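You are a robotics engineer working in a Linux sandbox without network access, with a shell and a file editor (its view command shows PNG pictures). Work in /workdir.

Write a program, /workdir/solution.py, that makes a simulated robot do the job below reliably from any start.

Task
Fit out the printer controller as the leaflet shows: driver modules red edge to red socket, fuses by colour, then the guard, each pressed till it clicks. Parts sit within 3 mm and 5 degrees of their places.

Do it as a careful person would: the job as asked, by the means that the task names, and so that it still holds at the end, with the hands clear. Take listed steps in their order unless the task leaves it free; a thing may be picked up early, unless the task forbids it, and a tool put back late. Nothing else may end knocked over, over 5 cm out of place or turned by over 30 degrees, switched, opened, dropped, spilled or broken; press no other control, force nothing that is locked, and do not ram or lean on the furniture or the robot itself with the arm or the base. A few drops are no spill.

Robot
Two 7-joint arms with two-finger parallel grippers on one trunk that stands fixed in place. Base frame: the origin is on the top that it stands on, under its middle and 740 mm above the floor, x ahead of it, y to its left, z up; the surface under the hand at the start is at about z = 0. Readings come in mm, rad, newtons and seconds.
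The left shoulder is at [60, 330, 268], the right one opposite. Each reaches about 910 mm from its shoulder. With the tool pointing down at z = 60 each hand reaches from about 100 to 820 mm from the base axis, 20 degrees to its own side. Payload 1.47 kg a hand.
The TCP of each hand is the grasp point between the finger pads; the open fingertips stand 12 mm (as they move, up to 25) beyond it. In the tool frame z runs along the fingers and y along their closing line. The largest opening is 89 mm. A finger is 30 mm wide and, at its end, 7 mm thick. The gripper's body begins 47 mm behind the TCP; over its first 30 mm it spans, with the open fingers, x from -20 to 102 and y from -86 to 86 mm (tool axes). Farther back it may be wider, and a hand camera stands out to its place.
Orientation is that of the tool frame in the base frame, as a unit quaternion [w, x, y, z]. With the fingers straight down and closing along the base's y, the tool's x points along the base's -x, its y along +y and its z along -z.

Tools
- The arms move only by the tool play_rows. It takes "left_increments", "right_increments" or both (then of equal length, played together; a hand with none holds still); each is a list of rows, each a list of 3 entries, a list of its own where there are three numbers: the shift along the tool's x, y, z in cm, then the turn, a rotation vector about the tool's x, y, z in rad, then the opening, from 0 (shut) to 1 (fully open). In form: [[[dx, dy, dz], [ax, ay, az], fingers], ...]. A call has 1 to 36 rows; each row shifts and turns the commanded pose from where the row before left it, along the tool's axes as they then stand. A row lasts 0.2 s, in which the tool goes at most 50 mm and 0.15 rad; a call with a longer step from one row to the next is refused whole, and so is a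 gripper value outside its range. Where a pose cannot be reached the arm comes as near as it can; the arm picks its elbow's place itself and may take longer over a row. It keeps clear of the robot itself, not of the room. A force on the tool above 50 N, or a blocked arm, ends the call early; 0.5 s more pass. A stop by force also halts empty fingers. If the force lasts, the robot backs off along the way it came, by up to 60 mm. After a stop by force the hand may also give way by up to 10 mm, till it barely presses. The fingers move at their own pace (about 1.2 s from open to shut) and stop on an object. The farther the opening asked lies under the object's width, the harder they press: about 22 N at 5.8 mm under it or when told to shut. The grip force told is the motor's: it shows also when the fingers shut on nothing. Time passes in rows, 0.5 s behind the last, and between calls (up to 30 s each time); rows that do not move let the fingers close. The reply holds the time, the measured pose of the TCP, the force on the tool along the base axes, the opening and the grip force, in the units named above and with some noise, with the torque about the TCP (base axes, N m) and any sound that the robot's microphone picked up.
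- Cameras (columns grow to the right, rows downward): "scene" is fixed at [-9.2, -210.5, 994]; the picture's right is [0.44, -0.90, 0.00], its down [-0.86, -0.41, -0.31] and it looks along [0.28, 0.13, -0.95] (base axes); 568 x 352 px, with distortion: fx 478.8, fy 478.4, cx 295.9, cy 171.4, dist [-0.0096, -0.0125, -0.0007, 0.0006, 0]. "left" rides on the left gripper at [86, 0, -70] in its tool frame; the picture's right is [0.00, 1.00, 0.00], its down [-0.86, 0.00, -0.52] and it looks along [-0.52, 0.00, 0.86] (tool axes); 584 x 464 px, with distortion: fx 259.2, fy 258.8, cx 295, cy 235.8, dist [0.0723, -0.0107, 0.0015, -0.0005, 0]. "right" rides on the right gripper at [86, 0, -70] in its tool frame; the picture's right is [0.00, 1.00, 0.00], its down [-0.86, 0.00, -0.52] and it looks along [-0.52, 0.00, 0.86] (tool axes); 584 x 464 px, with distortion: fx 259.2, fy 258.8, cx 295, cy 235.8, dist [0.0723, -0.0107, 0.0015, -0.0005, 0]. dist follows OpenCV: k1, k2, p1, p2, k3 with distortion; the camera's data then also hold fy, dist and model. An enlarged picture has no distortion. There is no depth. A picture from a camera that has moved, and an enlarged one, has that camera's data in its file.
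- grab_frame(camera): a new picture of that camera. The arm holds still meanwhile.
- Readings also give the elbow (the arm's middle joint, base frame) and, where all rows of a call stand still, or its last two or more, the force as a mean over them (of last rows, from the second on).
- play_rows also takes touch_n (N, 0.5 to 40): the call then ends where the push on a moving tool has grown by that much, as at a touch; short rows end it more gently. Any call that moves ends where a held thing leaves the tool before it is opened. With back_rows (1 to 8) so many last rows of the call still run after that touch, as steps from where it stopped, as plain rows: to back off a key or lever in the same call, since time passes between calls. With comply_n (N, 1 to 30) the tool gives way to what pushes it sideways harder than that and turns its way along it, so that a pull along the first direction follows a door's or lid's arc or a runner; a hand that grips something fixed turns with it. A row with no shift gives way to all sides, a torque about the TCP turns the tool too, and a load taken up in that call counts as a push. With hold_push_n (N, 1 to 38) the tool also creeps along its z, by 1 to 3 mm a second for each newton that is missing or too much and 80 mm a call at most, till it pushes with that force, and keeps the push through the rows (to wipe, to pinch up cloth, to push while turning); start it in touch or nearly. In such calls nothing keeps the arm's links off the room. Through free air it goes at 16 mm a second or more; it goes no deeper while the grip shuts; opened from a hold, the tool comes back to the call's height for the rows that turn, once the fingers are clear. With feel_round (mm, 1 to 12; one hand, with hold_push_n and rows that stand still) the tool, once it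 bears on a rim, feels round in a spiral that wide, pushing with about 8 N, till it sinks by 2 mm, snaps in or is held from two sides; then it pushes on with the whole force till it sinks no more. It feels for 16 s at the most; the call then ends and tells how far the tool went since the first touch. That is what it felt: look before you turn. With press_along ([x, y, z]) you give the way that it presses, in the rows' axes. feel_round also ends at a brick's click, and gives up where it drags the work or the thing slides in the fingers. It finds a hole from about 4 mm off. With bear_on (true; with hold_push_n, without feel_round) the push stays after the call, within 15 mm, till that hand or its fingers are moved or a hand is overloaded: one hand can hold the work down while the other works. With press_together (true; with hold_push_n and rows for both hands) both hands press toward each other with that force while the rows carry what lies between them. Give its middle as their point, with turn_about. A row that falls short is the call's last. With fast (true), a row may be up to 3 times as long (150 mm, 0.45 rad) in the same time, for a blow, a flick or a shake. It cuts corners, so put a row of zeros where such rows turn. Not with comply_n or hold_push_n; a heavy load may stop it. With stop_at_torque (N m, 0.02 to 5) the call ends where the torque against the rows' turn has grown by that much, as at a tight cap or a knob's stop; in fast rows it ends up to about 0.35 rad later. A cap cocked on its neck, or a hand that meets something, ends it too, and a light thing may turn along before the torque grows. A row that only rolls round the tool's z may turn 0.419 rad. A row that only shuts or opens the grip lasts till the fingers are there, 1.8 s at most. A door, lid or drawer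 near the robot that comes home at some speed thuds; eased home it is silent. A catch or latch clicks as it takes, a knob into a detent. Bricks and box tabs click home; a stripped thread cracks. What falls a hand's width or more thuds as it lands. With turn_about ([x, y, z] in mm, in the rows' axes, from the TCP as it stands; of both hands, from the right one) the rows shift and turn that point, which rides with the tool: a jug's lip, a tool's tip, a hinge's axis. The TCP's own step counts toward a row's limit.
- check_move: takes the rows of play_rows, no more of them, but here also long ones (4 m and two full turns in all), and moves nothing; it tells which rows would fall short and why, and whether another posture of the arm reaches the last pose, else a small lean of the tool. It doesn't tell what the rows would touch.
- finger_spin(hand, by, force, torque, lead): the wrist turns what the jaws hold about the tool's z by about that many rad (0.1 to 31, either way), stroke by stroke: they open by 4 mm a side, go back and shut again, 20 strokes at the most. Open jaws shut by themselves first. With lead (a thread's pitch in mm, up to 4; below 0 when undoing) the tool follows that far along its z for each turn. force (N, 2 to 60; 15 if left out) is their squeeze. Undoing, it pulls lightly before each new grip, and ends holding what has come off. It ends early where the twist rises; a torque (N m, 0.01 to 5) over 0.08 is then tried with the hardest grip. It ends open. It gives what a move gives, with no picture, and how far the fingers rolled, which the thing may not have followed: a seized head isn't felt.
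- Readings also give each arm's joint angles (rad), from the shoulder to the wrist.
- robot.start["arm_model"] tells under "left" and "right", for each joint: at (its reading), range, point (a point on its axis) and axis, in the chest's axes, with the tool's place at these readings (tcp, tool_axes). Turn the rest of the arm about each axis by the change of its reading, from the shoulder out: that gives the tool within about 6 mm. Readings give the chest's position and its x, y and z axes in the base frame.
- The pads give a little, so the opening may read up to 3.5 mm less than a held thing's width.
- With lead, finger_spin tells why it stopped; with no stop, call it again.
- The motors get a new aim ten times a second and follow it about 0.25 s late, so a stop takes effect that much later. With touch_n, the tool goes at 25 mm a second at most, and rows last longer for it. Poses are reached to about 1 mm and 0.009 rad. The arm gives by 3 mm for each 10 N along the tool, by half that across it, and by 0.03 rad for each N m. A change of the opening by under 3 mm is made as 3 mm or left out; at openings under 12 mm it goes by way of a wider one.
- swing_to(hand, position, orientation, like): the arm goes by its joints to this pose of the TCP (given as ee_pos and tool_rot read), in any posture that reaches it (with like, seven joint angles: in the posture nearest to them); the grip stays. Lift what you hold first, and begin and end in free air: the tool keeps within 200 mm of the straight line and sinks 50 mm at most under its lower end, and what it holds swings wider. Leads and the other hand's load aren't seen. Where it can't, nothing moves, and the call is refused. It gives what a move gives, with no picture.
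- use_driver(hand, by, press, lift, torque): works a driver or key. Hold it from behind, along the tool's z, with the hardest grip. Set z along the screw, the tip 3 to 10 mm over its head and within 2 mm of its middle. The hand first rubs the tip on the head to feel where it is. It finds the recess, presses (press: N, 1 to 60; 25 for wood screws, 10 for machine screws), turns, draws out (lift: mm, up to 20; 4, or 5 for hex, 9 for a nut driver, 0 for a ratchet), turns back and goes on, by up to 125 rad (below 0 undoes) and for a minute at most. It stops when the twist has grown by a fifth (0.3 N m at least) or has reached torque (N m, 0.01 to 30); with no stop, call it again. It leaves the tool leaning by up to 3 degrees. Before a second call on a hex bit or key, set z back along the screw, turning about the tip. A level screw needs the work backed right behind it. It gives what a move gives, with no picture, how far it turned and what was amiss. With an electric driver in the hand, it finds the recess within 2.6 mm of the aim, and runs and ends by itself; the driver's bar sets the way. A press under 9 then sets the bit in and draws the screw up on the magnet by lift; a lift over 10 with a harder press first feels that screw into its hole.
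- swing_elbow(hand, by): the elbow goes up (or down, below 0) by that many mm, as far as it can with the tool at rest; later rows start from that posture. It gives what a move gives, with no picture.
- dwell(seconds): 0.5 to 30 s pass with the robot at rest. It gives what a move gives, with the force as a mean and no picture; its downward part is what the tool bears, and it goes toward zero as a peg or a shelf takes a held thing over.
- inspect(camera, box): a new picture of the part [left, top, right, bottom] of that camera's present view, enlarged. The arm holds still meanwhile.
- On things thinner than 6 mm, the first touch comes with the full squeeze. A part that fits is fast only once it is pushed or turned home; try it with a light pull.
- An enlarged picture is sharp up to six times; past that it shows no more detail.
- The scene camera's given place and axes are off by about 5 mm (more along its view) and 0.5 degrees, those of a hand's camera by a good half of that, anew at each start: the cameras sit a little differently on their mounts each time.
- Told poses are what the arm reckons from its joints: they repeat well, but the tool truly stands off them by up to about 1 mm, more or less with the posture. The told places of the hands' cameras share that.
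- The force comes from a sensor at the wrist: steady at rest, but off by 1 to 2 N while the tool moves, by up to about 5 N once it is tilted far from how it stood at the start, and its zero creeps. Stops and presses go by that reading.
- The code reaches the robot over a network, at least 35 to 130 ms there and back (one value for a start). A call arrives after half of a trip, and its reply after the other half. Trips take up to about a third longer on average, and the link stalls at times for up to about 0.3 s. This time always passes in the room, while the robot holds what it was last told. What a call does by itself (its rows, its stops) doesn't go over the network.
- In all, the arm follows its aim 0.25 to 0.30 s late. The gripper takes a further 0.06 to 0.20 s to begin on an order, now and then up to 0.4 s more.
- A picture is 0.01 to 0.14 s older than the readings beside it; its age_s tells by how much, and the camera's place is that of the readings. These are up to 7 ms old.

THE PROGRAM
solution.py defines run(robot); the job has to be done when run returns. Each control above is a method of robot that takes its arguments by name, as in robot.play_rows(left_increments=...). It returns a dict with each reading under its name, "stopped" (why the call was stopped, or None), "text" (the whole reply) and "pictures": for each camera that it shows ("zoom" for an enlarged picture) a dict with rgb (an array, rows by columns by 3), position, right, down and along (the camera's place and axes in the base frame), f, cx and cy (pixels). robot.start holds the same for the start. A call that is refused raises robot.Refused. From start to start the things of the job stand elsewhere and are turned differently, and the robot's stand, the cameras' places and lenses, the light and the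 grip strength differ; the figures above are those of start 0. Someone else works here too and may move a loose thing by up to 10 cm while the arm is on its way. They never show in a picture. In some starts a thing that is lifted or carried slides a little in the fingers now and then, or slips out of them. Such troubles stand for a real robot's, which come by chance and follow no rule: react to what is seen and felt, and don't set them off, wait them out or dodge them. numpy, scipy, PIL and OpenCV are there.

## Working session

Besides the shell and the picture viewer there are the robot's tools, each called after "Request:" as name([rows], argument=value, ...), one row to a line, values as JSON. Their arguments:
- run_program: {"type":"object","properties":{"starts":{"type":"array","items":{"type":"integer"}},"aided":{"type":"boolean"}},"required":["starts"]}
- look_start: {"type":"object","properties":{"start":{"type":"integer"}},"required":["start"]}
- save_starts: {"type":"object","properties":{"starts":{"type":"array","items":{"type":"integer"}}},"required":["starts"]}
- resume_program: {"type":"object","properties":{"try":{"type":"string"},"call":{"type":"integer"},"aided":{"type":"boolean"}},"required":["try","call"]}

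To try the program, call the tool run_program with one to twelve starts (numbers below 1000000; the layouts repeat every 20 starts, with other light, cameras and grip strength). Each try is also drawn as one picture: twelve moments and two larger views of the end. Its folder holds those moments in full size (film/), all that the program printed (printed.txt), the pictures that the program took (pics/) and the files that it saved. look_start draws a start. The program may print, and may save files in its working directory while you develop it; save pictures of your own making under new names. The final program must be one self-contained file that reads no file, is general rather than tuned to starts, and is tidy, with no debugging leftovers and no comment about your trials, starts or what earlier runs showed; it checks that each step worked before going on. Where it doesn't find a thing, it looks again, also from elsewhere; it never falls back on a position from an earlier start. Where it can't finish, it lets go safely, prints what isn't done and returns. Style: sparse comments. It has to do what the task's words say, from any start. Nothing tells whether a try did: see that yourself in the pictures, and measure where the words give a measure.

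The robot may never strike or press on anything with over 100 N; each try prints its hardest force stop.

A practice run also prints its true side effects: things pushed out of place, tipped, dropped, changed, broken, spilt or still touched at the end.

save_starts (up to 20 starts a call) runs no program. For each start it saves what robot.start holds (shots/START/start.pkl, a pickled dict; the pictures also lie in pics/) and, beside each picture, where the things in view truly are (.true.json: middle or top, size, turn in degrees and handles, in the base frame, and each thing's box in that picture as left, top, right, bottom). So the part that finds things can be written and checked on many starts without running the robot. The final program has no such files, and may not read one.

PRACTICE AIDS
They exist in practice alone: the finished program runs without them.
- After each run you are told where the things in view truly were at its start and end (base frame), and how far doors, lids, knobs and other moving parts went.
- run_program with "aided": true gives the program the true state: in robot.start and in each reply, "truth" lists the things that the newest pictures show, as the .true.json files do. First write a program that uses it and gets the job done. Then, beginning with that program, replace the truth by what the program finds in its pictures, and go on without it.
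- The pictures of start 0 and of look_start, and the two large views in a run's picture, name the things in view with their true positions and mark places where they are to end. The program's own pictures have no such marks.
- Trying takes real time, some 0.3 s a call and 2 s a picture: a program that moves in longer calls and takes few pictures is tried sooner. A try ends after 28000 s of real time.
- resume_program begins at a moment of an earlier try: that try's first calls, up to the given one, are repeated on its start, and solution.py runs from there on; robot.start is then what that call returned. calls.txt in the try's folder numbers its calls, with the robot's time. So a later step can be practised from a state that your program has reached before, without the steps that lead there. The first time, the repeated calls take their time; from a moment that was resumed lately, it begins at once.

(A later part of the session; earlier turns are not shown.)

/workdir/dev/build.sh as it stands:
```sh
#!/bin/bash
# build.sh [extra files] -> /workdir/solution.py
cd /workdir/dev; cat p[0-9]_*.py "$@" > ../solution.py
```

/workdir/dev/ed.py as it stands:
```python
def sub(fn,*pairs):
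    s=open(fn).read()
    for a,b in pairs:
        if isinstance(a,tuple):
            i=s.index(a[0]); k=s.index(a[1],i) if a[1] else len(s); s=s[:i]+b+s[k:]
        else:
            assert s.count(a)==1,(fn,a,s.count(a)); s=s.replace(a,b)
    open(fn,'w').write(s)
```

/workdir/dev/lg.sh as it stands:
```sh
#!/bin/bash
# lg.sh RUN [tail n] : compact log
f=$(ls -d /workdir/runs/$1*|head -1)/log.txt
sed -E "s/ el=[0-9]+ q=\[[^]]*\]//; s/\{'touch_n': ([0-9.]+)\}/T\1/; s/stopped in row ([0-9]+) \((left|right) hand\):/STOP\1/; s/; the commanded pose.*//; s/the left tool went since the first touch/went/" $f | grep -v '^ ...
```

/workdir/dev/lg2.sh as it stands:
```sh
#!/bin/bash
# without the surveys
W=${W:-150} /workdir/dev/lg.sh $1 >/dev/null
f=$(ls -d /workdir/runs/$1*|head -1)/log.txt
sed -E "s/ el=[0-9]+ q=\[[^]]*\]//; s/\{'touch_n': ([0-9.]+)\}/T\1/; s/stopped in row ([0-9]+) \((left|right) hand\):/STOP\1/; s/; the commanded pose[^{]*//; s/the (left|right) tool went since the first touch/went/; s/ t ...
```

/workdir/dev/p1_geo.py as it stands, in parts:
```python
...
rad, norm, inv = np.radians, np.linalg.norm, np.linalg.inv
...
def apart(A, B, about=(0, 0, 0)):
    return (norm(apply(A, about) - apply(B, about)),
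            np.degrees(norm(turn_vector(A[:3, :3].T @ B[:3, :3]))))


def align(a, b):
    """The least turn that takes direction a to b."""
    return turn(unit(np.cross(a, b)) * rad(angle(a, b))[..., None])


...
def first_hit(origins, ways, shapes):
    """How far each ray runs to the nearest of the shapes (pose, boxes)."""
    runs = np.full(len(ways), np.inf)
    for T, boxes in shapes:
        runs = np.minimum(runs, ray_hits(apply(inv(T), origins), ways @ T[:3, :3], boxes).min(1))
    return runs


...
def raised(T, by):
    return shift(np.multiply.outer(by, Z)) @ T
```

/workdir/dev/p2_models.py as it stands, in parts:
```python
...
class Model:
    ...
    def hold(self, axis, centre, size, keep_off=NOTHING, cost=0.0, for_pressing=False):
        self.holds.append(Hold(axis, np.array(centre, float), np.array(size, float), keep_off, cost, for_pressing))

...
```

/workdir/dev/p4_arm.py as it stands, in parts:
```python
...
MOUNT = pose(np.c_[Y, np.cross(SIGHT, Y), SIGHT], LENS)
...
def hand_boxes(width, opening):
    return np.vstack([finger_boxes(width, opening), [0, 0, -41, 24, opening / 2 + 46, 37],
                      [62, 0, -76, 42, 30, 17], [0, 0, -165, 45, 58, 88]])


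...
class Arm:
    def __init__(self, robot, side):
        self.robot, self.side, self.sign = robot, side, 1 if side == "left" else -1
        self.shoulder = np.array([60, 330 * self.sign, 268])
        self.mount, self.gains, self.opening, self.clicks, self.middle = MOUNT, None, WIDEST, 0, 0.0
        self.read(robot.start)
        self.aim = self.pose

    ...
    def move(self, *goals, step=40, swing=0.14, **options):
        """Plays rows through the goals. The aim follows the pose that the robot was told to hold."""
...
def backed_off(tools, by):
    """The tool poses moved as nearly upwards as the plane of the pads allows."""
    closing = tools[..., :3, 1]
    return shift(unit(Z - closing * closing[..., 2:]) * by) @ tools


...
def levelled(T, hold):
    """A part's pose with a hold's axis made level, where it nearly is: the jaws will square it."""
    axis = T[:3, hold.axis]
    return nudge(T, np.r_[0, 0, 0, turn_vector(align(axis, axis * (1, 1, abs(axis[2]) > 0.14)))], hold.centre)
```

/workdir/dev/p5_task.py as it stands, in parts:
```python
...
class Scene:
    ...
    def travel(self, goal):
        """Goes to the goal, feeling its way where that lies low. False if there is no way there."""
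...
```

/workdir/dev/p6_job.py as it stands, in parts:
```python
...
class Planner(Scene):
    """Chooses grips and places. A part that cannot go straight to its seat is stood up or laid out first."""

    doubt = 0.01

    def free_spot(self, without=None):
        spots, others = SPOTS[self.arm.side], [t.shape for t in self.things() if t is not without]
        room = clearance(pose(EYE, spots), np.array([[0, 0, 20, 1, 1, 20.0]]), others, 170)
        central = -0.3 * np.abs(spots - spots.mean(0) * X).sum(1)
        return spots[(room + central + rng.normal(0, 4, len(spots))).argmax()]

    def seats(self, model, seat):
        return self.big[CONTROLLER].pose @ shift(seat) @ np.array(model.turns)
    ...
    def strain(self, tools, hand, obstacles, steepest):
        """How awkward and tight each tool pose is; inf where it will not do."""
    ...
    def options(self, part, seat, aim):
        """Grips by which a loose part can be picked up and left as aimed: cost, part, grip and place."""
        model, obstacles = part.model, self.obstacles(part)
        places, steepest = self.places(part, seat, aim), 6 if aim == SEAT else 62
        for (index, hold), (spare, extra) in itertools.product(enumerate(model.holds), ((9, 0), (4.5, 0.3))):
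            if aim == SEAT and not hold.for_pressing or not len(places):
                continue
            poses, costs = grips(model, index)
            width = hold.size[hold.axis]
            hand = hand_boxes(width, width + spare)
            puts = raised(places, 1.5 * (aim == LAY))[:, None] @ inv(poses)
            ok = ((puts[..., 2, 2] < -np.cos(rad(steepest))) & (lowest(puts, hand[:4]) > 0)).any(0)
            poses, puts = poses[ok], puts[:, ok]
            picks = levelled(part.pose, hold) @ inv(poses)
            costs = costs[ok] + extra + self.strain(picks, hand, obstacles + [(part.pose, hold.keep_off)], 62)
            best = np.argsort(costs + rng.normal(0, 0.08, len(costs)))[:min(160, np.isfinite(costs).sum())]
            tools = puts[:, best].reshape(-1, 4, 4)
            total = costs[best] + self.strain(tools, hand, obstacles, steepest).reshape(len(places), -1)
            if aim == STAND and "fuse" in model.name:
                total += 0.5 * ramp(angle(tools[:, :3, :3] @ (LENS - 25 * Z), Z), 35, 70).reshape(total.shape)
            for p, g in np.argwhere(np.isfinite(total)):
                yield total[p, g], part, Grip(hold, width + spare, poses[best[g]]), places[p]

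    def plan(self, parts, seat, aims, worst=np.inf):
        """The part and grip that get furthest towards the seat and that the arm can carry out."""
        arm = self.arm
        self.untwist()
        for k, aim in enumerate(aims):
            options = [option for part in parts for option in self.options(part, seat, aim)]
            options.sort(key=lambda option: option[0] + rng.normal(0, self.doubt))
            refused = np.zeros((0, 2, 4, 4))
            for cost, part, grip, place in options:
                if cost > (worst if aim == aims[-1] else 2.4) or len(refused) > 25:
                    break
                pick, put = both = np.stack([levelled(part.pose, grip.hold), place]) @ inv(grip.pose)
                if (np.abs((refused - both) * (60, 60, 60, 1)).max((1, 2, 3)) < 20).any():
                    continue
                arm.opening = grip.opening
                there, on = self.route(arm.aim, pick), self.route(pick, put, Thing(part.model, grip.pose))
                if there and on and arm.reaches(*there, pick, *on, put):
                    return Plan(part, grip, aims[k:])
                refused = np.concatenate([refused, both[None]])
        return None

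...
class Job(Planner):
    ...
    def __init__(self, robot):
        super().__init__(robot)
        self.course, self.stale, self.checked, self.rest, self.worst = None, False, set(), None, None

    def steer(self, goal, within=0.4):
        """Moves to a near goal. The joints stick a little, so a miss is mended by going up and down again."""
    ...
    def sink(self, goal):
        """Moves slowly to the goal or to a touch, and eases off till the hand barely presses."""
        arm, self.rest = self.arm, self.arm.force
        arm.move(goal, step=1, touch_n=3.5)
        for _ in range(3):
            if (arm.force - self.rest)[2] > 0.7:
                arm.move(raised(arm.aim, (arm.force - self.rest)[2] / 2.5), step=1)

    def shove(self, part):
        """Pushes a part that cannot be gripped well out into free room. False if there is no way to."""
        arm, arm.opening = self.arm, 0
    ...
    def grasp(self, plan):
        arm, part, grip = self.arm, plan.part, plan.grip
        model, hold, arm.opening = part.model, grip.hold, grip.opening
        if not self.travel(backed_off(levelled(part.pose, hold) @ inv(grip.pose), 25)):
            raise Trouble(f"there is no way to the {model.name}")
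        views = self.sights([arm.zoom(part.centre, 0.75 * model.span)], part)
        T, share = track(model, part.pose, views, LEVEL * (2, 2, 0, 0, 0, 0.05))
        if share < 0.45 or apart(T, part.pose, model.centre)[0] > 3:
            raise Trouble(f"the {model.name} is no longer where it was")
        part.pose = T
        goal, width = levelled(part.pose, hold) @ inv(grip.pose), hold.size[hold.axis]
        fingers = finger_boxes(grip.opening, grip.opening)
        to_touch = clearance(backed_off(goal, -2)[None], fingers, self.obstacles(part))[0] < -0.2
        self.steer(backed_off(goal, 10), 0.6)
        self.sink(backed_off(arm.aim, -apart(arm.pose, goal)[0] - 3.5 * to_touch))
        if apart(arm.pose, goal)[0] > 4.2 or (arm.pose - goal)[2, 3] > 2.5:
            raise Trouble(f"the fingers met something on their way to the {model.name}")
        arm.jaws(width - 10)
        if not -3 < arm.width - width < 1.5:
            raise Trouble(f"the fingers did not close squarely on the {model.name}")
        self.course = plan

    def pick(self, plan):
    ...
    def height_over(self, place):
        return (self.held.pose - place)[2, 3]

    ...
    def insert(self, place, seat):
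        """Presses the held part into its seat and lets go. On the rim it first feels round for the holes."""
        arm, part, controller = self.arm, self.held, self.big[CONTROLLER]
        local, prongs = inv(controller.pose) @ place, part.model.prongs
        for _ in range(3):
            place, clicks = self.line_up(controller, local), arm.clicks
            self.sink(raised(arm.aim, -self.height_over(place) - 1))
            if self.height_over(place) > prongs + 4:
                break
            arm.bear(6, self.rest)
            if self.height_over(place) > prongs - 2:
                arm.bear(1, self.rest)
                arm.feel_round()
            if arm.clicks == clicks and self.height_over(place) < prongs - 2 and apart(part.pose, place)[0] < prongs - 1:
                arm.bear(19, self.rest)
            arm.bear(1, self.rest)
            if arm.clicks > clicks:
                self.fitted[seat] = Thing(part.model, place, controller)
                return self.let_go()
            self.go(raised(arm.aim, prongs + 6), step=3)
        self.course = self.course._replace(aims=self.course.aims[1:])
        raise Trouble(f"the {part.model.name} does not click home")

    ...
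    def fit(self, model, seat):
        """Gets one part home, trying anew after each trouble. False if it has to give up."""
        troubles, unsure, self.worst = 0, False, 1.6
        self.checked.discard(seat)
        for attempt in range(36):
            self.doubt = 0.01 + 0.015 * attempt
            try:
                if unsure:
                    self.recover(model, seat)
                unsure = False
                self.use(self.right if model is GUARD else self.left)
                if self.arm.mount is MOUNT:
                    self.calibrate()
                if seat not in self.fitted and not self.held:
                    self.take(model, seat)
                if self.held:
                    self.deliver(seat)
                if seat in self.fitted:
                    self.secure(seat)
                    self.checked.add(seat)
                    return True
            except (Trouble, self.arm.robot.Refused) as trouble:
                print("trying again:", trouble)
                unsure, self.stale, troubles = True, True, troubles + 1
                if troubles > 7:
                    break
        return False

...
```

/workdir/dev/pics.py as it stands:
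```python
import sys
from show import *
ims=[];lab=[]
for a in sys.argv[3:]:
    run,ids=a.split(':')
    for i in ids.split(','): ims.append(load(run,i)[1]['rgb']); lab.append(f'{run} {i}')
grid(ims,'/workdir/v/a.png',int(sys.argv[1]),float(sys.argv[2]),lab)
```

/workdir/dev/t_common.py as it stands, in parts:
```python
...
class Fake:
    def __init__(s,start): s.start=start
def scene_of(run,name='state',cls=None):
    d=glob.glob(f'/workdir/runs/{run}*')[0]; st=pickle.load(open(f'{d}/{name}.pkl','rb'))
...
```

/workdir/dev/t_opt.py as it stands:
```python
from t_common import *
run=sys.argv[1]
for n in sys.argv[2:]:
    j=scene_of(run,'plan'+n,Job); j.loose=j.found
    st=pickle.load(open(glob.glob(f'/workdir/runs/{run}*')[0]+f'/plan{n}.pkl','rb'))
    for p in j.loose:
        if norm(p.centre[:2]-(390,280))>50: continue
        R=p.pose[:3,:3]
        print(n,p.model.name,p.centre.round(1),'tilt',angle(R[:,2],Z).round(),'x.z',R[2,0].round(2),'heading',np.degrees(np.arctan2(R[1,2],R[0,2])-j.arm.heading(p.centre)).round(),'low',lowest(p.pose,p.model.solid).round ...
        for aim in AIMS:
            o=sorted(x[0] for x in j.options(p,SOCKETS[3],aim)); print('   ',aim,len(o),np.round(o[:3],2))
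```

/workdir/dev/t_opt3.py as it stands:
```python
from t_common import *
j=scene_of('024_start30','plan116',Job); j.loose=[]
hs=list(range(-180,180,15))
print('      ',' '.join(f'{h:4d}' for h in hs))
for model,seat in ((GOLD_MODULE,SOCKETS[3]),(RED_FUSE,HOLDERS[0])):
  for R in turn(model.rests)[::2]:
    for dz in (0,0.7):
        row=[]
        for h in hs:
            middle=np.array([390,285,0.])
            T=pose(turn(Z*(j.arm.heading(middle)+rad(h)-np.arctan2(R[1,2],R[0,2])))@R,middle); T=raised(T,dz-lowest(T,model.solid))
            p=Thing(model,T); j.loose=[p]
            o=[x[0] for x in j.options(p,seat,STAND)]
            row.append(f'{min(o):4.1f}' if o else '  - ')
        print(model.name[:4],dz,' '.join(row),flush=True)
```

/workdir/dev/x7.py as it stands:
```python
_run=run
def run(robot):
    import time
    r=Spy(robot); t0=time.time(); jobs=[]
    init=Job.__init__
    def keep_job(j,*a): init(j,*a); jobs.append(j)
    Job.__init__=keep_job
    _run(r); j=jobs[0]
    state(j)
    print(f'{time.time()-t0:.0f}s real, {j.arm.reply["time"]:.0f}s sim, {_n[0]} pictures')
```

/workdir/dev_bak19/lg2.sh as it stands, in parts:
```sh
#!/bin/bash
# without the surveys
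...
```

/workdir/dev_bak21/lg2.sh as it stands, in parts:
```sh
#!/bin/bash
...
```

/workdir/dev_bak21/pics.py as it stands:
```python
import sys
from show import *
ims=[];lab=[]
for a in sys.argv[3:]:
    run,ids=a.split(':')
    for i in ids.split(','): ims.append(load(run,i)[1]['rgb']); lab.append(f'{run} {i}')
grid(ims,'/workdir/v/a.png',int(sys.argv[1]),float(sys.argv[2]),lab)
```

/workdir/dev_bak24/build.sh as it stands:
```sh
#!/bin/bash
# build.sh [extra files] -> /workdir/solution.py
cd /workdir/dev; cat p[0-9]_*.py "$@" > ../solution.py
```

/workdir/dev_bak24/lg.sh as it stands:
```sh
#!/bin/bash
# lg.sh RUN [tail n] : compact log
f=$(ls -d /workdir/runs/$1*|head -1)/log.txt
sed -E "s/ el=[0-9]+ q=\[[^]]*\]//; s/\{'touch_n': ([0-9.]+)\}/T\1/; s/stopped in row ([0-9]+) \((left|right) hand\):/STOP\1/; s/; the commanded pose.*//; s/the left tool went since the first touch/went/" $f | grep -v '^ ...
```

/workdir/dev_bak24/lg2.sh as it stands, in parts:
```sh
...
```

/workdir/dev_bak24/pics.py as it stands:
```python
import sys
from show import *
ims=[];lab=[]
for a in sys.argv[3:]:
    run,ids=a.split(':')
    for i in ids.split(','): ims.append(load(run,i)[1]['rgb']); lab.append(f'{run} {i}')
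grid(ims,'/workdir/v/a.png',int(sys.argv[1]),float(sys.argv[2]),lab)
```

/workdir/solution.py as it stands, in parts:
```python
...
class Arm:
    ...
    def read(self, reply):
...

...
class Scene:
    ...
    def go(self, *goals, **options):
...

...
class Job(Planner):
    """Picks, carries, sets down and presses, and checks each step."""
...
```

```bash
cd /workdir/dev; for s in 21 26 31 34 35; do echo "=== $s"; W=170 ./lg2.sh 024_start$s | grep -B9 "TROUBLE" | grep -v -E "^--" | awk '{a[NR]=$0} /TROUBLE/{ if($0 !~ /held thing left|not to be seen|other arm/){for(i=NR-9;i<=NR;i++) print a[i]; print ""} }'; done | head -150; python3 pics.py 3 0.6 024_start28:30,43
```

```text
=== 21
 find red fuse 2 [328. 96. 1.] 0.82 225 tilt 86 zoom#107
< shove 33s 
< plan 3s red fuse at [327. 95. 3.] tilt 86 -> lay axis 2 w 19.0 open 28.0 lean 4 twist -140 hold at [ 5. 0. 23.7] phi 90
[573] l 28 p=[331.5, 97.9, 80.1] w=27.5/0 F=[-0.2, 0.1, -0.4] 
[574] l 8 T5 p=[331.3, 97.9, 51.2] w=27.5/0 F=[-0.1, -0.1, -0.5] 
 track red fuse 0.77 d=[-0.14 -0.14 -0.1 ] 0.5deg zoom#108
[576] l 6 T4 p=[331.1, 98.0, 36.2] w=27.5/0 F=[-0.5, -0.1, -0.4] 
[579] l 16 T3.5 p=[331.9, 97.7, 25.3] w=27.5/0 F=[-0.8, 0.2, 0.0] STOP15
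[580] l 4 p=[332.5, 96.9, 26.9] w=12.1/6 F=[-0.8, -0.4, 3.2] 
!!! TROUBLE in pick: the fingers did not close squarely on the red fuse z#108

 find red fuse 2 [328. 128. 2.] 0.85 214 tilt 86 zoom#116
< shove 25s 
< plan 2s red fuse at [328. 127. 3.] tilt 86 -> lay axis 2 w 19.0 open 28.0 lean 4 twist -144 hold at [ 5. 0. 23.7] phi 90
[621] l 28 p=[331.9, 129.3, 79.6] w=28.1/0 F=[-0.4, -0.1, -0.5] 
[622] l 8 T5 p=[332.0, 129.2, 51.9] w=28.1/0 F=[-0.4, 0.1, -0.1] 
 track red fuse 0.84 d=[-0.86 0.03 0.06] 0.1deg zoom#117
[624] l 6 T4 p=[331.2, 129.5, 37.6] w=28.1/0 F=[-0.2, 0.0, -0.3] 
[627] l 16 T3.5 p=[331.7, 130.0, 25.4] w=28.1/0 F=[-0.5, 0.2, 0.3] STOP14
[628] l 4 p=[332.4, 128.9, 27.7] w=11.5/8 F=[-1.7, -1.3, 4.9] 
!!! TROUBLE in pick: the fingers did not close squarely on the red fuse z#117

=== 26
[554] l 7 p=[243.1, -256.8, 103.0] w=24.0/0 F=[0.0, 0.3, -0.4] 
 refit controller 0.44 d=[ 1.41 -2. -0.15] 0.1deg zoom#89
 refit controller 0.61 d=[-1.24 -2.02 -0.1 ] 0.1deg zoom#90
 track gold module 0.51 d=[-0.99 0.91 0.57] 0.3deg zoom#90
< is_home 8s True off [ 0.32 1.37 -1.44] tilt 1.0
< secure 80s 
< plan 2s NONE
< shove 0s 
< plan 1s NONE
!!! TROUBLE in take: the red fuse cannot be gripped where it lies z#90

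=== 31
[555] l 7 p=[295.4, -7.2, 71.2] w=5.3/26 F=[0.2, 0.1, 0.1] 
[556] l 5 p=[295.6, -7.7, 90.6] w=5.3/27 F=[0.1, 0.1, 0.1] 
 track red fuse 0.64 d=[0.63 0.48 0.1 ] 6.1deg zoom#92
< check_held 1s G [-0.5 -0.8 20.7] turned 6.1
[560] l 12 p=[209.9, -201.7, 132.0] w=5.3/26 F=[0.2, 0.2, 0.3] 
[561] l 8 T5 p=[210.3, -201.7, 106.0] w=5.3/26 F=[0.0, 0.0, 0.4] 
 track red fuse 0.51 d=[ 0.86 0.37 -3.24] 8.5deg zoom#93
< check_held 0s G [-1.2 -1. 24. ] turned 2.5
 refit controller 0.79 d=[0.21 0.19 0.19] 0.4deg zoom#93
!!! TROUBLE in line_up: the red fuse has turned in the fingers z#93

[790] l 3 T4 p=[316.5, -5.0, 45.3] w=19.2/24 F=[-0.4, 0.2, 0.4] {'stops so far': 1}
 height 9.70
[794] l 13 T3.5 p=[316.4, -5.2, 43.0] w=19.2/24 F=[-0.7, 0.2, 0.8] STOP5{'stops so far': 1}
 height 6.80
[795] l 4 p=[316.3, -5.4, 46.4] w=19.2/24 F=[-0.5, 0.1, 0.4] {'stops so far': 1}
[796] l 4 T4 p=[320.7, -5.1, 46.1] w=19.2/24 F=[-0.6, 0.1, 0.4] {'stops so far': 1}
 height 9.40
[802] l 12 T3.5 p=[320.1, -5.5, 42.9] w=19.2/24 F=[-0.3, 0.1, 0.4] STOP5{'stops so far': 1}
 height 6.70
!!! TROUBLE in stand_fuse: the fuse does not go into the stand z#133

=== 34
[113] l 3 p=[400.4, 396.0, 33.5] w=15.2/27 F=[0.3, -0.4, 0.8] 
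 height 0.27
[114] l 4 p=[400.5, 396.0, 33.5] w=24.0/0 F=[0.3, -0.2, 0.4] 
[115] l 7 p=[400.3, 396.2, 59.1] w=24.0/0 F=[0.2, 0.0, 0.0] 
 find blue module 2 [390. 375. 17.] 0.89 241 tilt 0 zoom#29
< plan 3s blue module at [389. 376. 16.] tilt 0 -> seat axis 1 w 15.0 open 24.0 lean 0 twist 54 hold at [ 0. 0. 21.5] phi 0
[131] l 11 p=[387.8, 373.6, 79.7] w=24.0/0 F=[0.0, -0.3, 0.2] 
[132] l 6 T5 p=[389.2, 376.2, 62.9] w=24.0/0 F=[-0.1, -0.1, 0.4] 
 track blue module 0.00 d=[0. 0. 0.] 0.0deg zoom#30
!!! TROUBLE in pick: the blue module is no longer where it was z#30

[612] l 3 p=[237.9, -52.8, 84.0] w=5.2/26 F=[-1.7, 4.7, 20.8] 
[613] l 3 p=[237.9, -52.7, 84.0] w=5.2/26 F=[-1.7, 2.5, 19.5] 
[615] l 5 p=[237.6, -50.2, 83.6] w=5.2/26 F=[1.5, -2.1, 3.4] 
[616] l 3 p=[237.4, -49.6, 83.8] w=5.2/27 F=[2.2, -1.8, 2.8] 
[617] l 3 p=[237.4, -49.7, 83.8] w=5.2/27 F=[1.9, 0.2, 3.1] 
[618] l 3 p=[237.5, -49.3, 84.3] w=5.2/26 F=[1.0, -2.1, 1.9] 
[619] l 3 p=[237.5, -49.2, 84.3] w=5.2/26 F=[0.7, -2.4, 2.0] 
[620] l 3 p=[237.6, -49.1, 84.6] w=5.2/26 F=[0.3, -0.6, 1.1] 
[621] l 7 p=[237.2, -49.6, 96.6] w=5.2/27 F=[0.0, -0.1, 0.0] 
!!! TROUBLE in insert: the red fuse does not click home z#105

=== 35
< shove 49s 
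< plan 4s NONE
< shove 2s 
< plan 11s blue module at [177. -81. 9.] tilt 102 -> lay axis 2 w 23.0 open 27.5 lean 12 twist 4 hold at [12. 0. 27.4] phi 90
[256] l 19 p=[179.4, -67.8, 124.7] w=27.2/0 F=[0.4, 0.0, 0.1] 
[257] l 15 T5 p=[180.6, -68.4, 61.0] w=27.2/0 F=[0.2, 0.1, 0.4] 
 track blue module 0.88 d=[0.01 0.08 0.05] 0.6deg zoom#47
[259] l 6 T4 p=[175.9, -70.1, 47.1] w=27.2/0 F=[0.2, 0.3, 0.4] 
[260] l 16 T3.5 p=[173.1, -72.0, 33.3] w=27.2/0 F=[-0.1, 0.1, 0.5] 
!!! TROUBLE in pick: the fingers met something on their way to the blue module z#47

[534] l 12 p=[273.1, -27.4, 138.4] w=89.0/0 F=[0.8, 0.1, 0.2] 
[537] l 9 p=[272.6, -27.8, 400.3] w=89.0/0 F=[0.3, -0.2, 0.1] 
[538] l 0 {'hand': 'left', 'position': [312.8277138360795, 40.84406150342414, 408.09767280545304], 'like': [-0.21200000000000002, -0.4608, 0.7976, 1.7992, 0.2824, 1.6624,
[539] l 0 {'hand': 'left', 'position': [338.79831619481473, 115.06403940927152, 413.52792969907796], 'like': [-0.159, -0.4956, 0.5982000000000001, 1.8744, 0.2118, 1.6718,
[540] l 0 {'hand': 'left', 'position': [350.2245123425421, 190.44590089064454, 413.79468432388904], 'like': [-0.10599999999999998, -0.5304, 0.39880000000000004, 1.9496, 0
[541] l 0 {'hand': 'left', 'position': [348.4554760272779, 263.2523709212698, 406.5085795593641], 'like': [-0.05299999999999999, -0.5651999999999999, 0.19940000000000002,
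[542] l 0 {'hand': 'left', 'position': [335.4686865385387, 329.9186314119516, 390.2749201230412], 'like': [0.0, -0.6, 0.0, 2.1, 0.0, 1.7, 0.0], 'orientation': [-2.8678906
[544] l 19 p=[311.8, -33.0, 137.0] w=89.0/0 F=[0.1, 0.0, 0.1] 
[547] l 19 p=[309.3, 6.2, 138.0] w=89.0/0 F=[0.5, -0.4, 0.2] 
!!! TROUBLE in stand_fuse: the part is not where it was set down z#96
```

View /workdir/v/a.png

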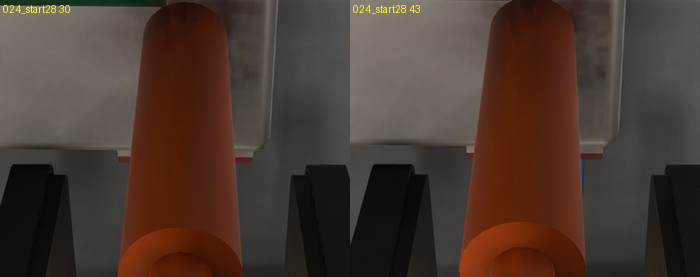

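```bash
cd /workdir/dev; grep -h -A12 -E "^< plan.*fuse.*axis 2" ../runs/02[14]*/log.txt | grep -E "^< plan|TROUBLE|< pick" | cut -c1-130; echo; W=150 ./lg2.sh 024_start34 | awk '/^< plan.*red fuse.*seat/{s=1} s{print} /does not click/{exit}' | head -90
```

```text
< plan 6s red fuse at [352.  35.   3.] tilt 85 -> lay axis 2 w 19.0 open 28.0 lean 5 twist -23 hold at [-12.    0.   23.7] phi 90
< plan 4s blue fuse at [347.  88.  12.] tilt 85 -> lay axis 2 w 19.0 open 28.0 lean 5 twist -76 hold at [ 5.   0.  23.7] phi 90
< plan 4s blue fuse at [315. 114.  12.] tilt 86 -> lay axis 2 w 19.0 open 28.0 lean 4 twist 44 hold at [-9.   0.  23.7] phi 90
!!! TROUBLE in pick: the fingers did not close squarely on the blue fuse z#78
< plan 6s blue fuse at [315. 123.  12.] tilt 87 -> lay axis 2 w 19.0 open 28.0 lean 3 twist 43 hold at [-9.   0.  23.7] phi 90
!!! TROUBLE in pick: the fingers did not close squarely on the blue fuse z#83
< plan 5s red fuse at [308. -28.   3.] tilt 85 -> lay axis 2 w 19.0 open 23.5 lean 5 twist 64 hold at [-15.    0.   23.7] phi 90
< plan 4s blue fuse at [313.  69.  12.] tilt 87 -> lay axis 2 w 19.0 open 28.0 lean 3 twist -64 hold at [ 5.   0.  23.7] phi 90
!!! TROUBLE in pick: the fingers did not close squarely on the blue fuse z#125
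< plan 3s red fuse at [327.  95.   3.] tilt 86 -> lay axis 2 w 19.0 open 28.0 lean 4 twist -140 hold at [ 5.   0.  23.7] phi 90
!!! TROUBLE in pick: the fingers did not close squarely on the red fuse z#108
< plan 2s red fuse at [328. 127.   3.] tilt 86 -> lay axis 2 w 19.0 open 28.0 lean 4 twist -144 hold at [ 5.   0.  23.7] phi 90
!!! TROUBLE in pick: the fingers did not close squarely on the red fuse z#117
< plan 3s red fuse at [328. 130.   3.] tilt 87 -> lay axis 2 w 19.0 open 28.0 lean 3 twist -146 hold at [ 5.   0.  23.7] phi 90
< plan 3s red fuse at [335. -21.   3.] tilt 86 -> lay axis 2 w 19.0 open 28.0 lean 4 twist -129 hold at [ 0.   0.  23.7] phi 90

< plan 2s red fuse at [344. 145. 23.] tilt 1 -> seat axis 1 w 5.4 open 14.4 lean 5 twist -57 hold at [ 0. 0. 21.1] phi 5
[527] l 19 p=[344.3, 143.0, 81.3] w=14.0/0 F=[0.2, -0.3, 0.2] 
[528] l 4 T5 p=[344.5, 142.8, 72.1] w=14.0/0 F=[0.0, 0.1, 0.1] 
 track red fuse 0.78 d=[-0.13 -0.11 0.04] 1.0deg zoom#95
[530] l 6 T4 p=[344.5, 143.0, 56.9] w=14.0/0 F=[0.0, 0.0, 0.2] 
[534] l 13 T3.5 p=[344.2, 142.6, 47.5] w=14.0/0 F=[0.0, -0.1, 0.1] 
[535] l 4 p=[344.2, 142.6, 47.4] w=5.2/27 F=[0.0, -0.3, 0.2] 
[536] l 7 p=[343.5, 142.4, 72.5] w=5.2/27 F=[0.0, -0.3, -0.2] 
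[537] l 5 p=[343.7, 142.1, 92.4] w=5.2/26 F=[0.0, 0.1, -0.2] 
 track red fuse 0.70 d=[0.05 0.02 0.02] 0.4deg zoom#96
< check_held 1s G [-0.2 0.1 21.5] turned 0.3
[541] l 12 p=[237.9, -53.3, 132.3] w=5.2/27 F=[0.0, -0.2, 0.0] 
[542] l 7 T5 p=[237.6, -53.0, 107.6] w=5.2/27 F=[-0.3, -0.1, 0.2] 
 track red fuse 0.70 d=[0.03 0.06 0.06] 0.5deg zoom#97
< check_held 0s G [-0.2 0.1 21.5] turned 0.3
 refit controller 0.90 d=[ 0.14 -0.22 -0.26] 0.1deg zoom#97
[544] l 7 T4 p=[237.8, -53.5, 88.0] w=5.2/27 F=[0.0, -0.1, 0.2] 
 track red fuse 0.61 d=[-0.42 -0.01 -0.99] 5.1deg zoom#98
< check_held 0s G [ 0.1 0.5 22.5] turned 4.9
 refit controller 0.86 d=[-0. -0.06 -0.14] 0.0deg zoom#98
[549] l 3 T4 p=[237.5, -50.9, 89.7] w=5.2/27 F=[0.1, -0.2, -0.1] 
 track red fuse 0.44 d=[-0.38 0.03 -0.36] 0.6deg zoom#99
< check_held 0s G [ 0. 0.5 22.9] turned 5.0
 refit controller 0.83 d=[ 0.1 -0. -0.07] 0.0deg zoom#99
< line_up 20s miss [-0.06 -0.19 -9.82] 0.9deg
 height 9.82
[551] l 13 T3.5 p=[238.0, -51.6, 84.3] w=5.2/26 F=[-0.1, -0.1, 1.3] STOP8
[552] l 3 p=[237.9, -51.7, 85.5] w=5.2/27 F=[0.1, 0.2, 0.7] 
[553] l 3 p=[237.9, -51.7, 85.5] w=5.2/26 F=[0.0, 0.3, 0.8] 
[554] l 3 p=[237.9, -51.7, 85.5] w=5.2/27 F=[0.1, 0.2, 0.8] 
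 height 5.62
[555] l 4 p=[237.9, -52.0, 84.7] w=5.2/27 F=[0.3, -0.5, 0.9] 
[556] l 4 p=[237.7, -51.4, 84.1] w=5.2/26 F=[-0.3, -0.5, 3.8] 
[557] l 3 p=[237.7, -51.5, 84.0] w=5.2/26 F=[-0.7, 1.8, 6.5] 
 height 4.12
 height 4.12
[558] l 4 p=[237.7, -51.5, 84.0] w=5.2/27 F=[-1.6, 2.9, 11.8] 
[559] l 4 p=[237.7, -51.5, 84.0] w=5.2/27 F=[-2.2, 4.3, 14.8] 
[560] l 4 p=[237.8, -51.4, 83.9] w=5.2/26 F=[-2.8, 5.7, 17.8] 
[561] l 3 p=[237.7, -51.3, 83.8] w=5.2/26 F=[-1.6, 5.1, 19.3] 
[562] l 3 p=[237.6, -51.1, 83.7] w=5.2/27 F=[-1.5, 2.9, 18.0] 
[564] l 5 p=[237.8, -50.1, 83.9] w=5.2/27 F=[1.7, -2.1, 2.5] 
[565] l 3 p=[237.7, -49.9, 84.0] w=5.2/26 F=[2.2, -1.8, 2.3] 
[566] l 3 p=[237.5, -49.4, 84.4] w=5.2/26 F=[1.0, -2.2, 1.7] 
[567] l 3 p=[237.5, -49.4, 84.4] w=5.2/26 F=[1.0, -2.3, 1.9] 
[568] l 3 p=[237.6, -49.3, 84.6] w=5.2/26 F=[0.4, -0.7, 1.3] 
[569] l 7 p=[236.9, -49.9, 96.5] w=5.2/27 F=[0.3, -0.1, 0.2] 
 track red fuse 0.48 d=[-0.46 0.15 -0.23] 0.3deg zoom#100
< check_held 0s G [ 0. 0.1 22.9] turned 5.0
 refit controller 0.80 d=[ 0.01 0.04 -0.05] 0.1deg zoom#100
[571] l 5 T4 p=[237.2, -51.1, 87.9] w=5.2/27 F=[-0.1, -0.1, 0.4] 
 track red fuse 0.62 d=[-0.49 -0.03 0.17] 0.6deg zoom#101
< check_held 0s G [-0. 0.6 22.7] turned 4.5
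 refit controller 0.87 d=[0.16 0.04 0.01] 0.1deg zoom#101
[573] l 3 T4 p=[238.1, -51.0, 87.6] w=5.2/27 F=[-0.1, -0.1, 0.2] 
 track red fuse 0.62 d=[-0.5 0.06 -0.16] 0.5deg zoom#102
< check_held 0s G [-0. 0.1 22.7] turned 4.4
 refit controller 0.84 d=[-0.02 -0.1 -0.13] 0.2deg zoom#102
[575] l 3 T4 p=[237.4, -51.3, 87.8] w=5.2/26 F=[-0.2, 0.0, 0.1] 
< line_up 13s miss [-0.21 -0.16 -8.26] 0.3deg
 height 8.26
[576] l 12 T3.5 p=[237.7, -51.9, 84.4] w=5.2/26 F=[0.2, -0.1, 1.0] STOP7
[577] l 3 p=[237.6, -51.3, 85.1] w=5.2/26 F=[-0.1, 0.1, 0.9] 
[578] l 3 p=[237.6, -51.5, 85.2] w=5.2/27 F=[-0.3, 0.2, 0.9] 
[579] l 3 p=[237.6, -51.5, 85.2] w=5.2/27 F=[-0.1, 0.3, 0.9] 
 height 5.66
[580] l 4 p=[237.6, -51.7, 84.9] w=5.2/27 F=[-0.4, -0.3, 2.5] 
[581] l 4 p=[237.5, -51.7, 83.9] w=5.2/27 F=[-0.4, 0.2, 4.1] 
[582] l 3 p=[237.5, -51.6, 83.8] w=5.2/27 F=[-0.5, -0.5, 5.5] 
 height 4.26
 height 4.26
[583] l 4 p=[237.5, -51.6, 83.8] w=5.2/26 F=[-1.0, 1.1, 8.7] 
[584] l 4 p=[237.5, -51.7, 83.7] w=5.2/27 F=[-2.3, 4.0, 14.8] 
[585] l 4 p=[237.6, -51.7, 83.7] w=5.2/27 F=[-3.6, 6.9, 21.0] 
[586] l 3 p=[237.5, -51.5, 83.6] w=5.2/26 F=[-1.0, 3.4, 16.1] 
[587] l 4 p=[237.6, -51.5, 83.6] w=5.2/26 F=[-2.9, 4.6, 19.2] 
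[588] l 3 p=[237.5, -51.4, 83.5] w=5.2/26 F=[-1.5, 4.5, 18.9] 
[589] l 3 p=[237.5, -51.2, 83.4] w=5.2/27 F=[-1.2, 2.4, 17.7] 
[591] l 5 p=[237.4, -50.1, 83.5] w=5.2/26 F=[1.5, -2.7, 3.6] 
[592] l 3 p=[237.4, -50.0, 83.9] w=5.2/27 F=[1.6, -2.0, 1.8] 
[593] l 3 p=[237.4, -50.0, 83.9] w=5.2/27 F=[1.6, -2.1, 1.7] 
[594] l 3 p=[237.5, -50.0, 83.9] w=5.2/27 F=[0.1, -2.1, 2.7] 
[595] l 3 p=[237.4, -49.6, 84.5] w=5.2/27 F=[0.0, -2.2, 2.1] 
[596] l 3 p=[237.4, -49.5, 84.6] w=5.2/26 F=[-0.1, -0.4, 1.2] 
[597] l 7 p=[237.1, -49.5, 96.3] w=5.2/26 F=[0.0, -0.2, -0.2] 
 track red fuse 0.60 d=[-0.46 0.13 -0.41] 0.4deg zoom#103
< check_held 0s G [-0.2 0.5 23.1] turned 4.0
 refit controller 0.83 d=[ 0.16 -0.01 0.23] 0.1deg zoom#103
[599] l 4 T4 p=[237.5, -52.4, 89.2] w=5.2/26 F=[-0.2, -0.2, 0.0] 
 track red fuse 0.76 d=[-0.53 0.81 0.75] 1.1deg zoom#104
```

```bash
cd /workdir/dev; python3 - <<'E'
from ed import sub
sub('p4_arm.py',("[0, 0, -165, 45, 58, 88]","[0, 0, -165, 52, 58, 88]"))
sub('p1_geo.py',('''def align(a, b):''','''def alike(A, B):
    """For each pair of poses, whether they lie within some 20 mm and 20 degrees of each other."""
    return np.abs((A - B) * (60, 60, 60, 1)).max((-2, -1)) < 20


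def align(a, b):'''))
sub('p6_job.py',
('''    doubt = 0.01
''','''    doubt, failed = 0.01, ()
'''),
('''            costs = costs[ok] + extra + self.strain(picks, hand, obstacles + [(part.pose, hold.keep_off)], 62)
''','''            costs = costs[ok] + extra + self.strain(picks, hand, obstacles + [(part.pose, hold.keep_off)], 62)
            sights = (backed_off(picks, 25) @ MOUNT)[:, :3, 3] - part.centre
            costs += 0.3 * (first_hit(0 * sights + part.centre, sights, obstacles) < 1)
            costs += 0.4 * sum(alike(picks, tool) for tool in self.failed)
'''),
("                if (np.abs((refused - both) * (60, 60, 60, 1)).max((1, 2, 3)) < 20).any():\n","                if alike(refused, both).all(1).any():\n"),
('''        arm.move(goal, step=1, touch_n=3.5)
        for _ in range(3):
            if (arm.force - self.rest)[2] > 0.7:
                arm.move(raised(arm.aim, (arm.force - self.rest)[2] / 2.5), step=1)
''','''        arm.move(goal, step=1, touch_n=3.5)
        touched = bool(arm.stopped)
        for _ in range(3):
            if (arm.force - self.rest)[2] > 0.7:
                arm.move(raised(arm.aim, (arm.force - self.rest)[2] / 2.5), step=1)
        return touched
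'''),
('''"""Moves slowly to the goal or to a touch, and eases off till the hand barely presses."""''','''"""Moves slowly to the goal and eases off till the hand barely presses. True if a touch came first."""'''),
('''        if not self.travel(backed_off(levelled(part.pose, hold) @ inv(grip.pose), 25)):
''','''        self.failed += (levelled(part.pose, hold) @ inv(grip.pose),)
        if not self.travel(backed_off(self.failed[-1], 25)):
'''),
('''        self.sink(backed_off(arm.aim, -apart(arm.pose, goal)[0] - 3.5 * to_touch))
''','''        if not self.sink(backed_off(arm.aim, -apart(arm.pose, goal)[0] - 3.5 * to_touch)) and to_touch:
            self.go(backed_off(arm.aim, 1.5), step=1)
'''),
("        self.course = plan\n","        self.course, self.failed = plan, self.failed[:-1]\n"),
('''        for _ in range(3):
            place, clicks = self.line_up''','''        for attempt in range(3):
            place, clicks = self.line_up'''),
('''            if self.height_over(place) > prongs - 2:
''','''            if self.height_over(place) > prongs - 2 - 0.7 * attempt:
'''),
("troubles, unsure, self.worst = 0, False, 1.6","troubles, unsure, self.worst, self.failed = 0, False, 1.6, ()"),
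("for attempt in range(36):","for attempt in range(50):"),
("if troubles > 7:","if troubles > 14:"),
("            except (Trouble, self.arm.robot.Refused) as trouble:\n                print(\"trying again","            except self.mishaps as trouble:\n                print(\"trying again"),
("            except (Trouble, self.arm.robot.Refused) as trouble:\n                print(\"while","            except self.mishaps as trouble:\n                print(\"while"),
("set(), None, None\n","set(), None, None\n        self.mishaps = Trouble, robot.Refused, ValueError, cv2.error\n"))
sub('t_common.py',("    def __init__(s,start): s.start=start\n","    Refused=KeyError\n    def __init__(s,start): s.start=start\n"))
E
time python3 t_opt.py 024_start30 116 136 95; python3 t_opt3.py
```

```text
116 gold module [390.2 275.3   7.6] tilt 97.0 x.z 0.99 heading -78.0 low 0.7
    seat 0 []
    stand 0 []
    lay 3101 [0.73 0.73 0.74]
136 gold module [387.  274.    7.5] tilt 98.0 x.z 0.99 heading -97.0 low 0.6
    seat 0 []
    stand 20 [1.49 1.51 1.51]
    lay 3072 [0.73 0.73 0.74]
95 blue module [390.4 285.3  16.6] tilt 0.0 x.z -0.0 heading 18.0 low -0.0
    seat 506 [0.25 0.28 0.28]
    stand 7040 [0.2  0.2  0.22]
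    lay 96 [1.37 1.37 1.38]
       -180 -165 -150 -135 -120 -105  -90  -75  -60  -45  -30  -15    0   15   30   45   60   75   90  105  120  135  150  165
gold 0  1.9  1.9  1.9  1.5  1.5  1.5   -    -    -    -   1.6   -    -    -   1.6  1.6  1.5  1.5  1.5  1.5  1.5  1.5  1.9  1.9
gold 0.7  1.9  1.9  1.9  1.5  1.5  1.5  1.8   -    -    -   1.6   -    -    -   1.6  1.6  1.5  1.5  1.5  1.5  1.5  1.5  1.9  1.9
gold 0   -    -   2.8  2.3  2.3  2.2  2.2  2.2  2.2  2.2  2.2  2.2  2.2  2.2  2.2  2.2  2.2  2.2  2.2  2.2  2.3  2.3  2.8   - 
gold 0.7   -    -   2.7  2.2  2.2  2.1  2.1  2.1  2.1  2.1  2.1  2.1  2.1  2.1  2.1  2.1  2.1  2.1  2.1  2.1  2.2  2.2  2.7   - 
red  0  2.4  2.4  2.4  2.0  2.0  2.0  2.0  2.1   -   2.1  2.2   -    -    -   2.2  2.1  2.1  2.0  2.0  2.0  2.0  2.0  2.4  2.4
red  0.7  2.1  2.1  2.1  1.7  1.7  1.8  1.8  1.8   -   1.9  1.9   -    -    -   1.9  1.9  1.8  1.8  1.8  1.8  1.7  1.7  2.1  2.1
real	0m17.114s
user	0m22.904s
sys	0m1.106s
```

```bash
cd /workdir/dev; cat > x11.py <<'E'
_d0=Job.deliver
def _stop(j,seat):
    _d0(j,seat); print('stop',np.round(j.right.joints,2)); raise SystemExit
Job.deliver=_stop
E
./build.sh x_common.py x6.py x7.py x11.py; python3 -c "import ast;ast.parse(open('/workdir/solution.py').read())"
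```

```text
(no output)
```

Request:
run_program(starts=[50], aided=true)

```text
start 50: the program ran to its end; ended at 185 s after 93 calls; force stops 0; side effects: none; picture: runs/028_start50/film.png
truly, at the start (base frame, mm): printer controller middle [203.0, -172.0, 40.0], turned 166.0 degrees; blue driver module middle [246.0, 68.0, 16.0], turned 102.0 degrees; blue driver module middle [151.0, -36.0, 12.0], turned -177.0 degrees; blue driver module middle [258.0, -67.0, 7.0], turned 101.0 degrees; gold driver module middle [153.0, 90.0, 7.0], turned -45.0 degrees; red blade fuse middle [336.0, -54.0, 2.0], turned -113.0 degrees; blue blade fuse middle [337.0, 2.0, 2.0], turned -122.0 degrees; board guard middle [197.0, -478.0, 20.0], turned -134.0 degrees; controller leaflet middle [471.0, -169.0, 133.0], turned -85.0 degrees; module board middle [240.0, 15.0, 10.0], turned -90.0 degrees; guard board middle [222.0, -387.0, 5.0], turned -71.0 degrees
truly, at the end (base frame, mm): printer controller middle [203.0, -172.0, 40.0], turned 166.0 degrees; blue driver module middle [389.0, 239.0, 12.0], turned 40.0 degrees; blue driver module middle [151.0, -36.0, 12.0], turned -177.0 degrees; blue driver module middle [258.0, -67.0, 7.0], turned 101.0 degrees; gold driver module middle [153.0, 90.0, 7.0], turned -45.0 degrees; red blade fuse middle [336.0, -54.0, 2.0], turned -113.0 degrees; blue blade fuse middle [337.0, 2.0, 2.0], turned -122.0 degrees; board guard middle [197.0, -478.0, 20.0], turned -134.0 degrees; module board middle [240.0, 15.0, 10.0], turned -90.0 degrees; controller leaflet middle [471.0, -169.0, 133.0], turned -85.0 degrees; guard board middle [222.0, -387.0, 5.0], turned -71.0 degrees
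stop [ 0.27 -0.82 -0.9   2.04 -0.6   1.66 -0.99]
```

```bash
cd /workdir/dev; ./build.sh x_common.py x6.py x7.py
```

```text
(no output)
```

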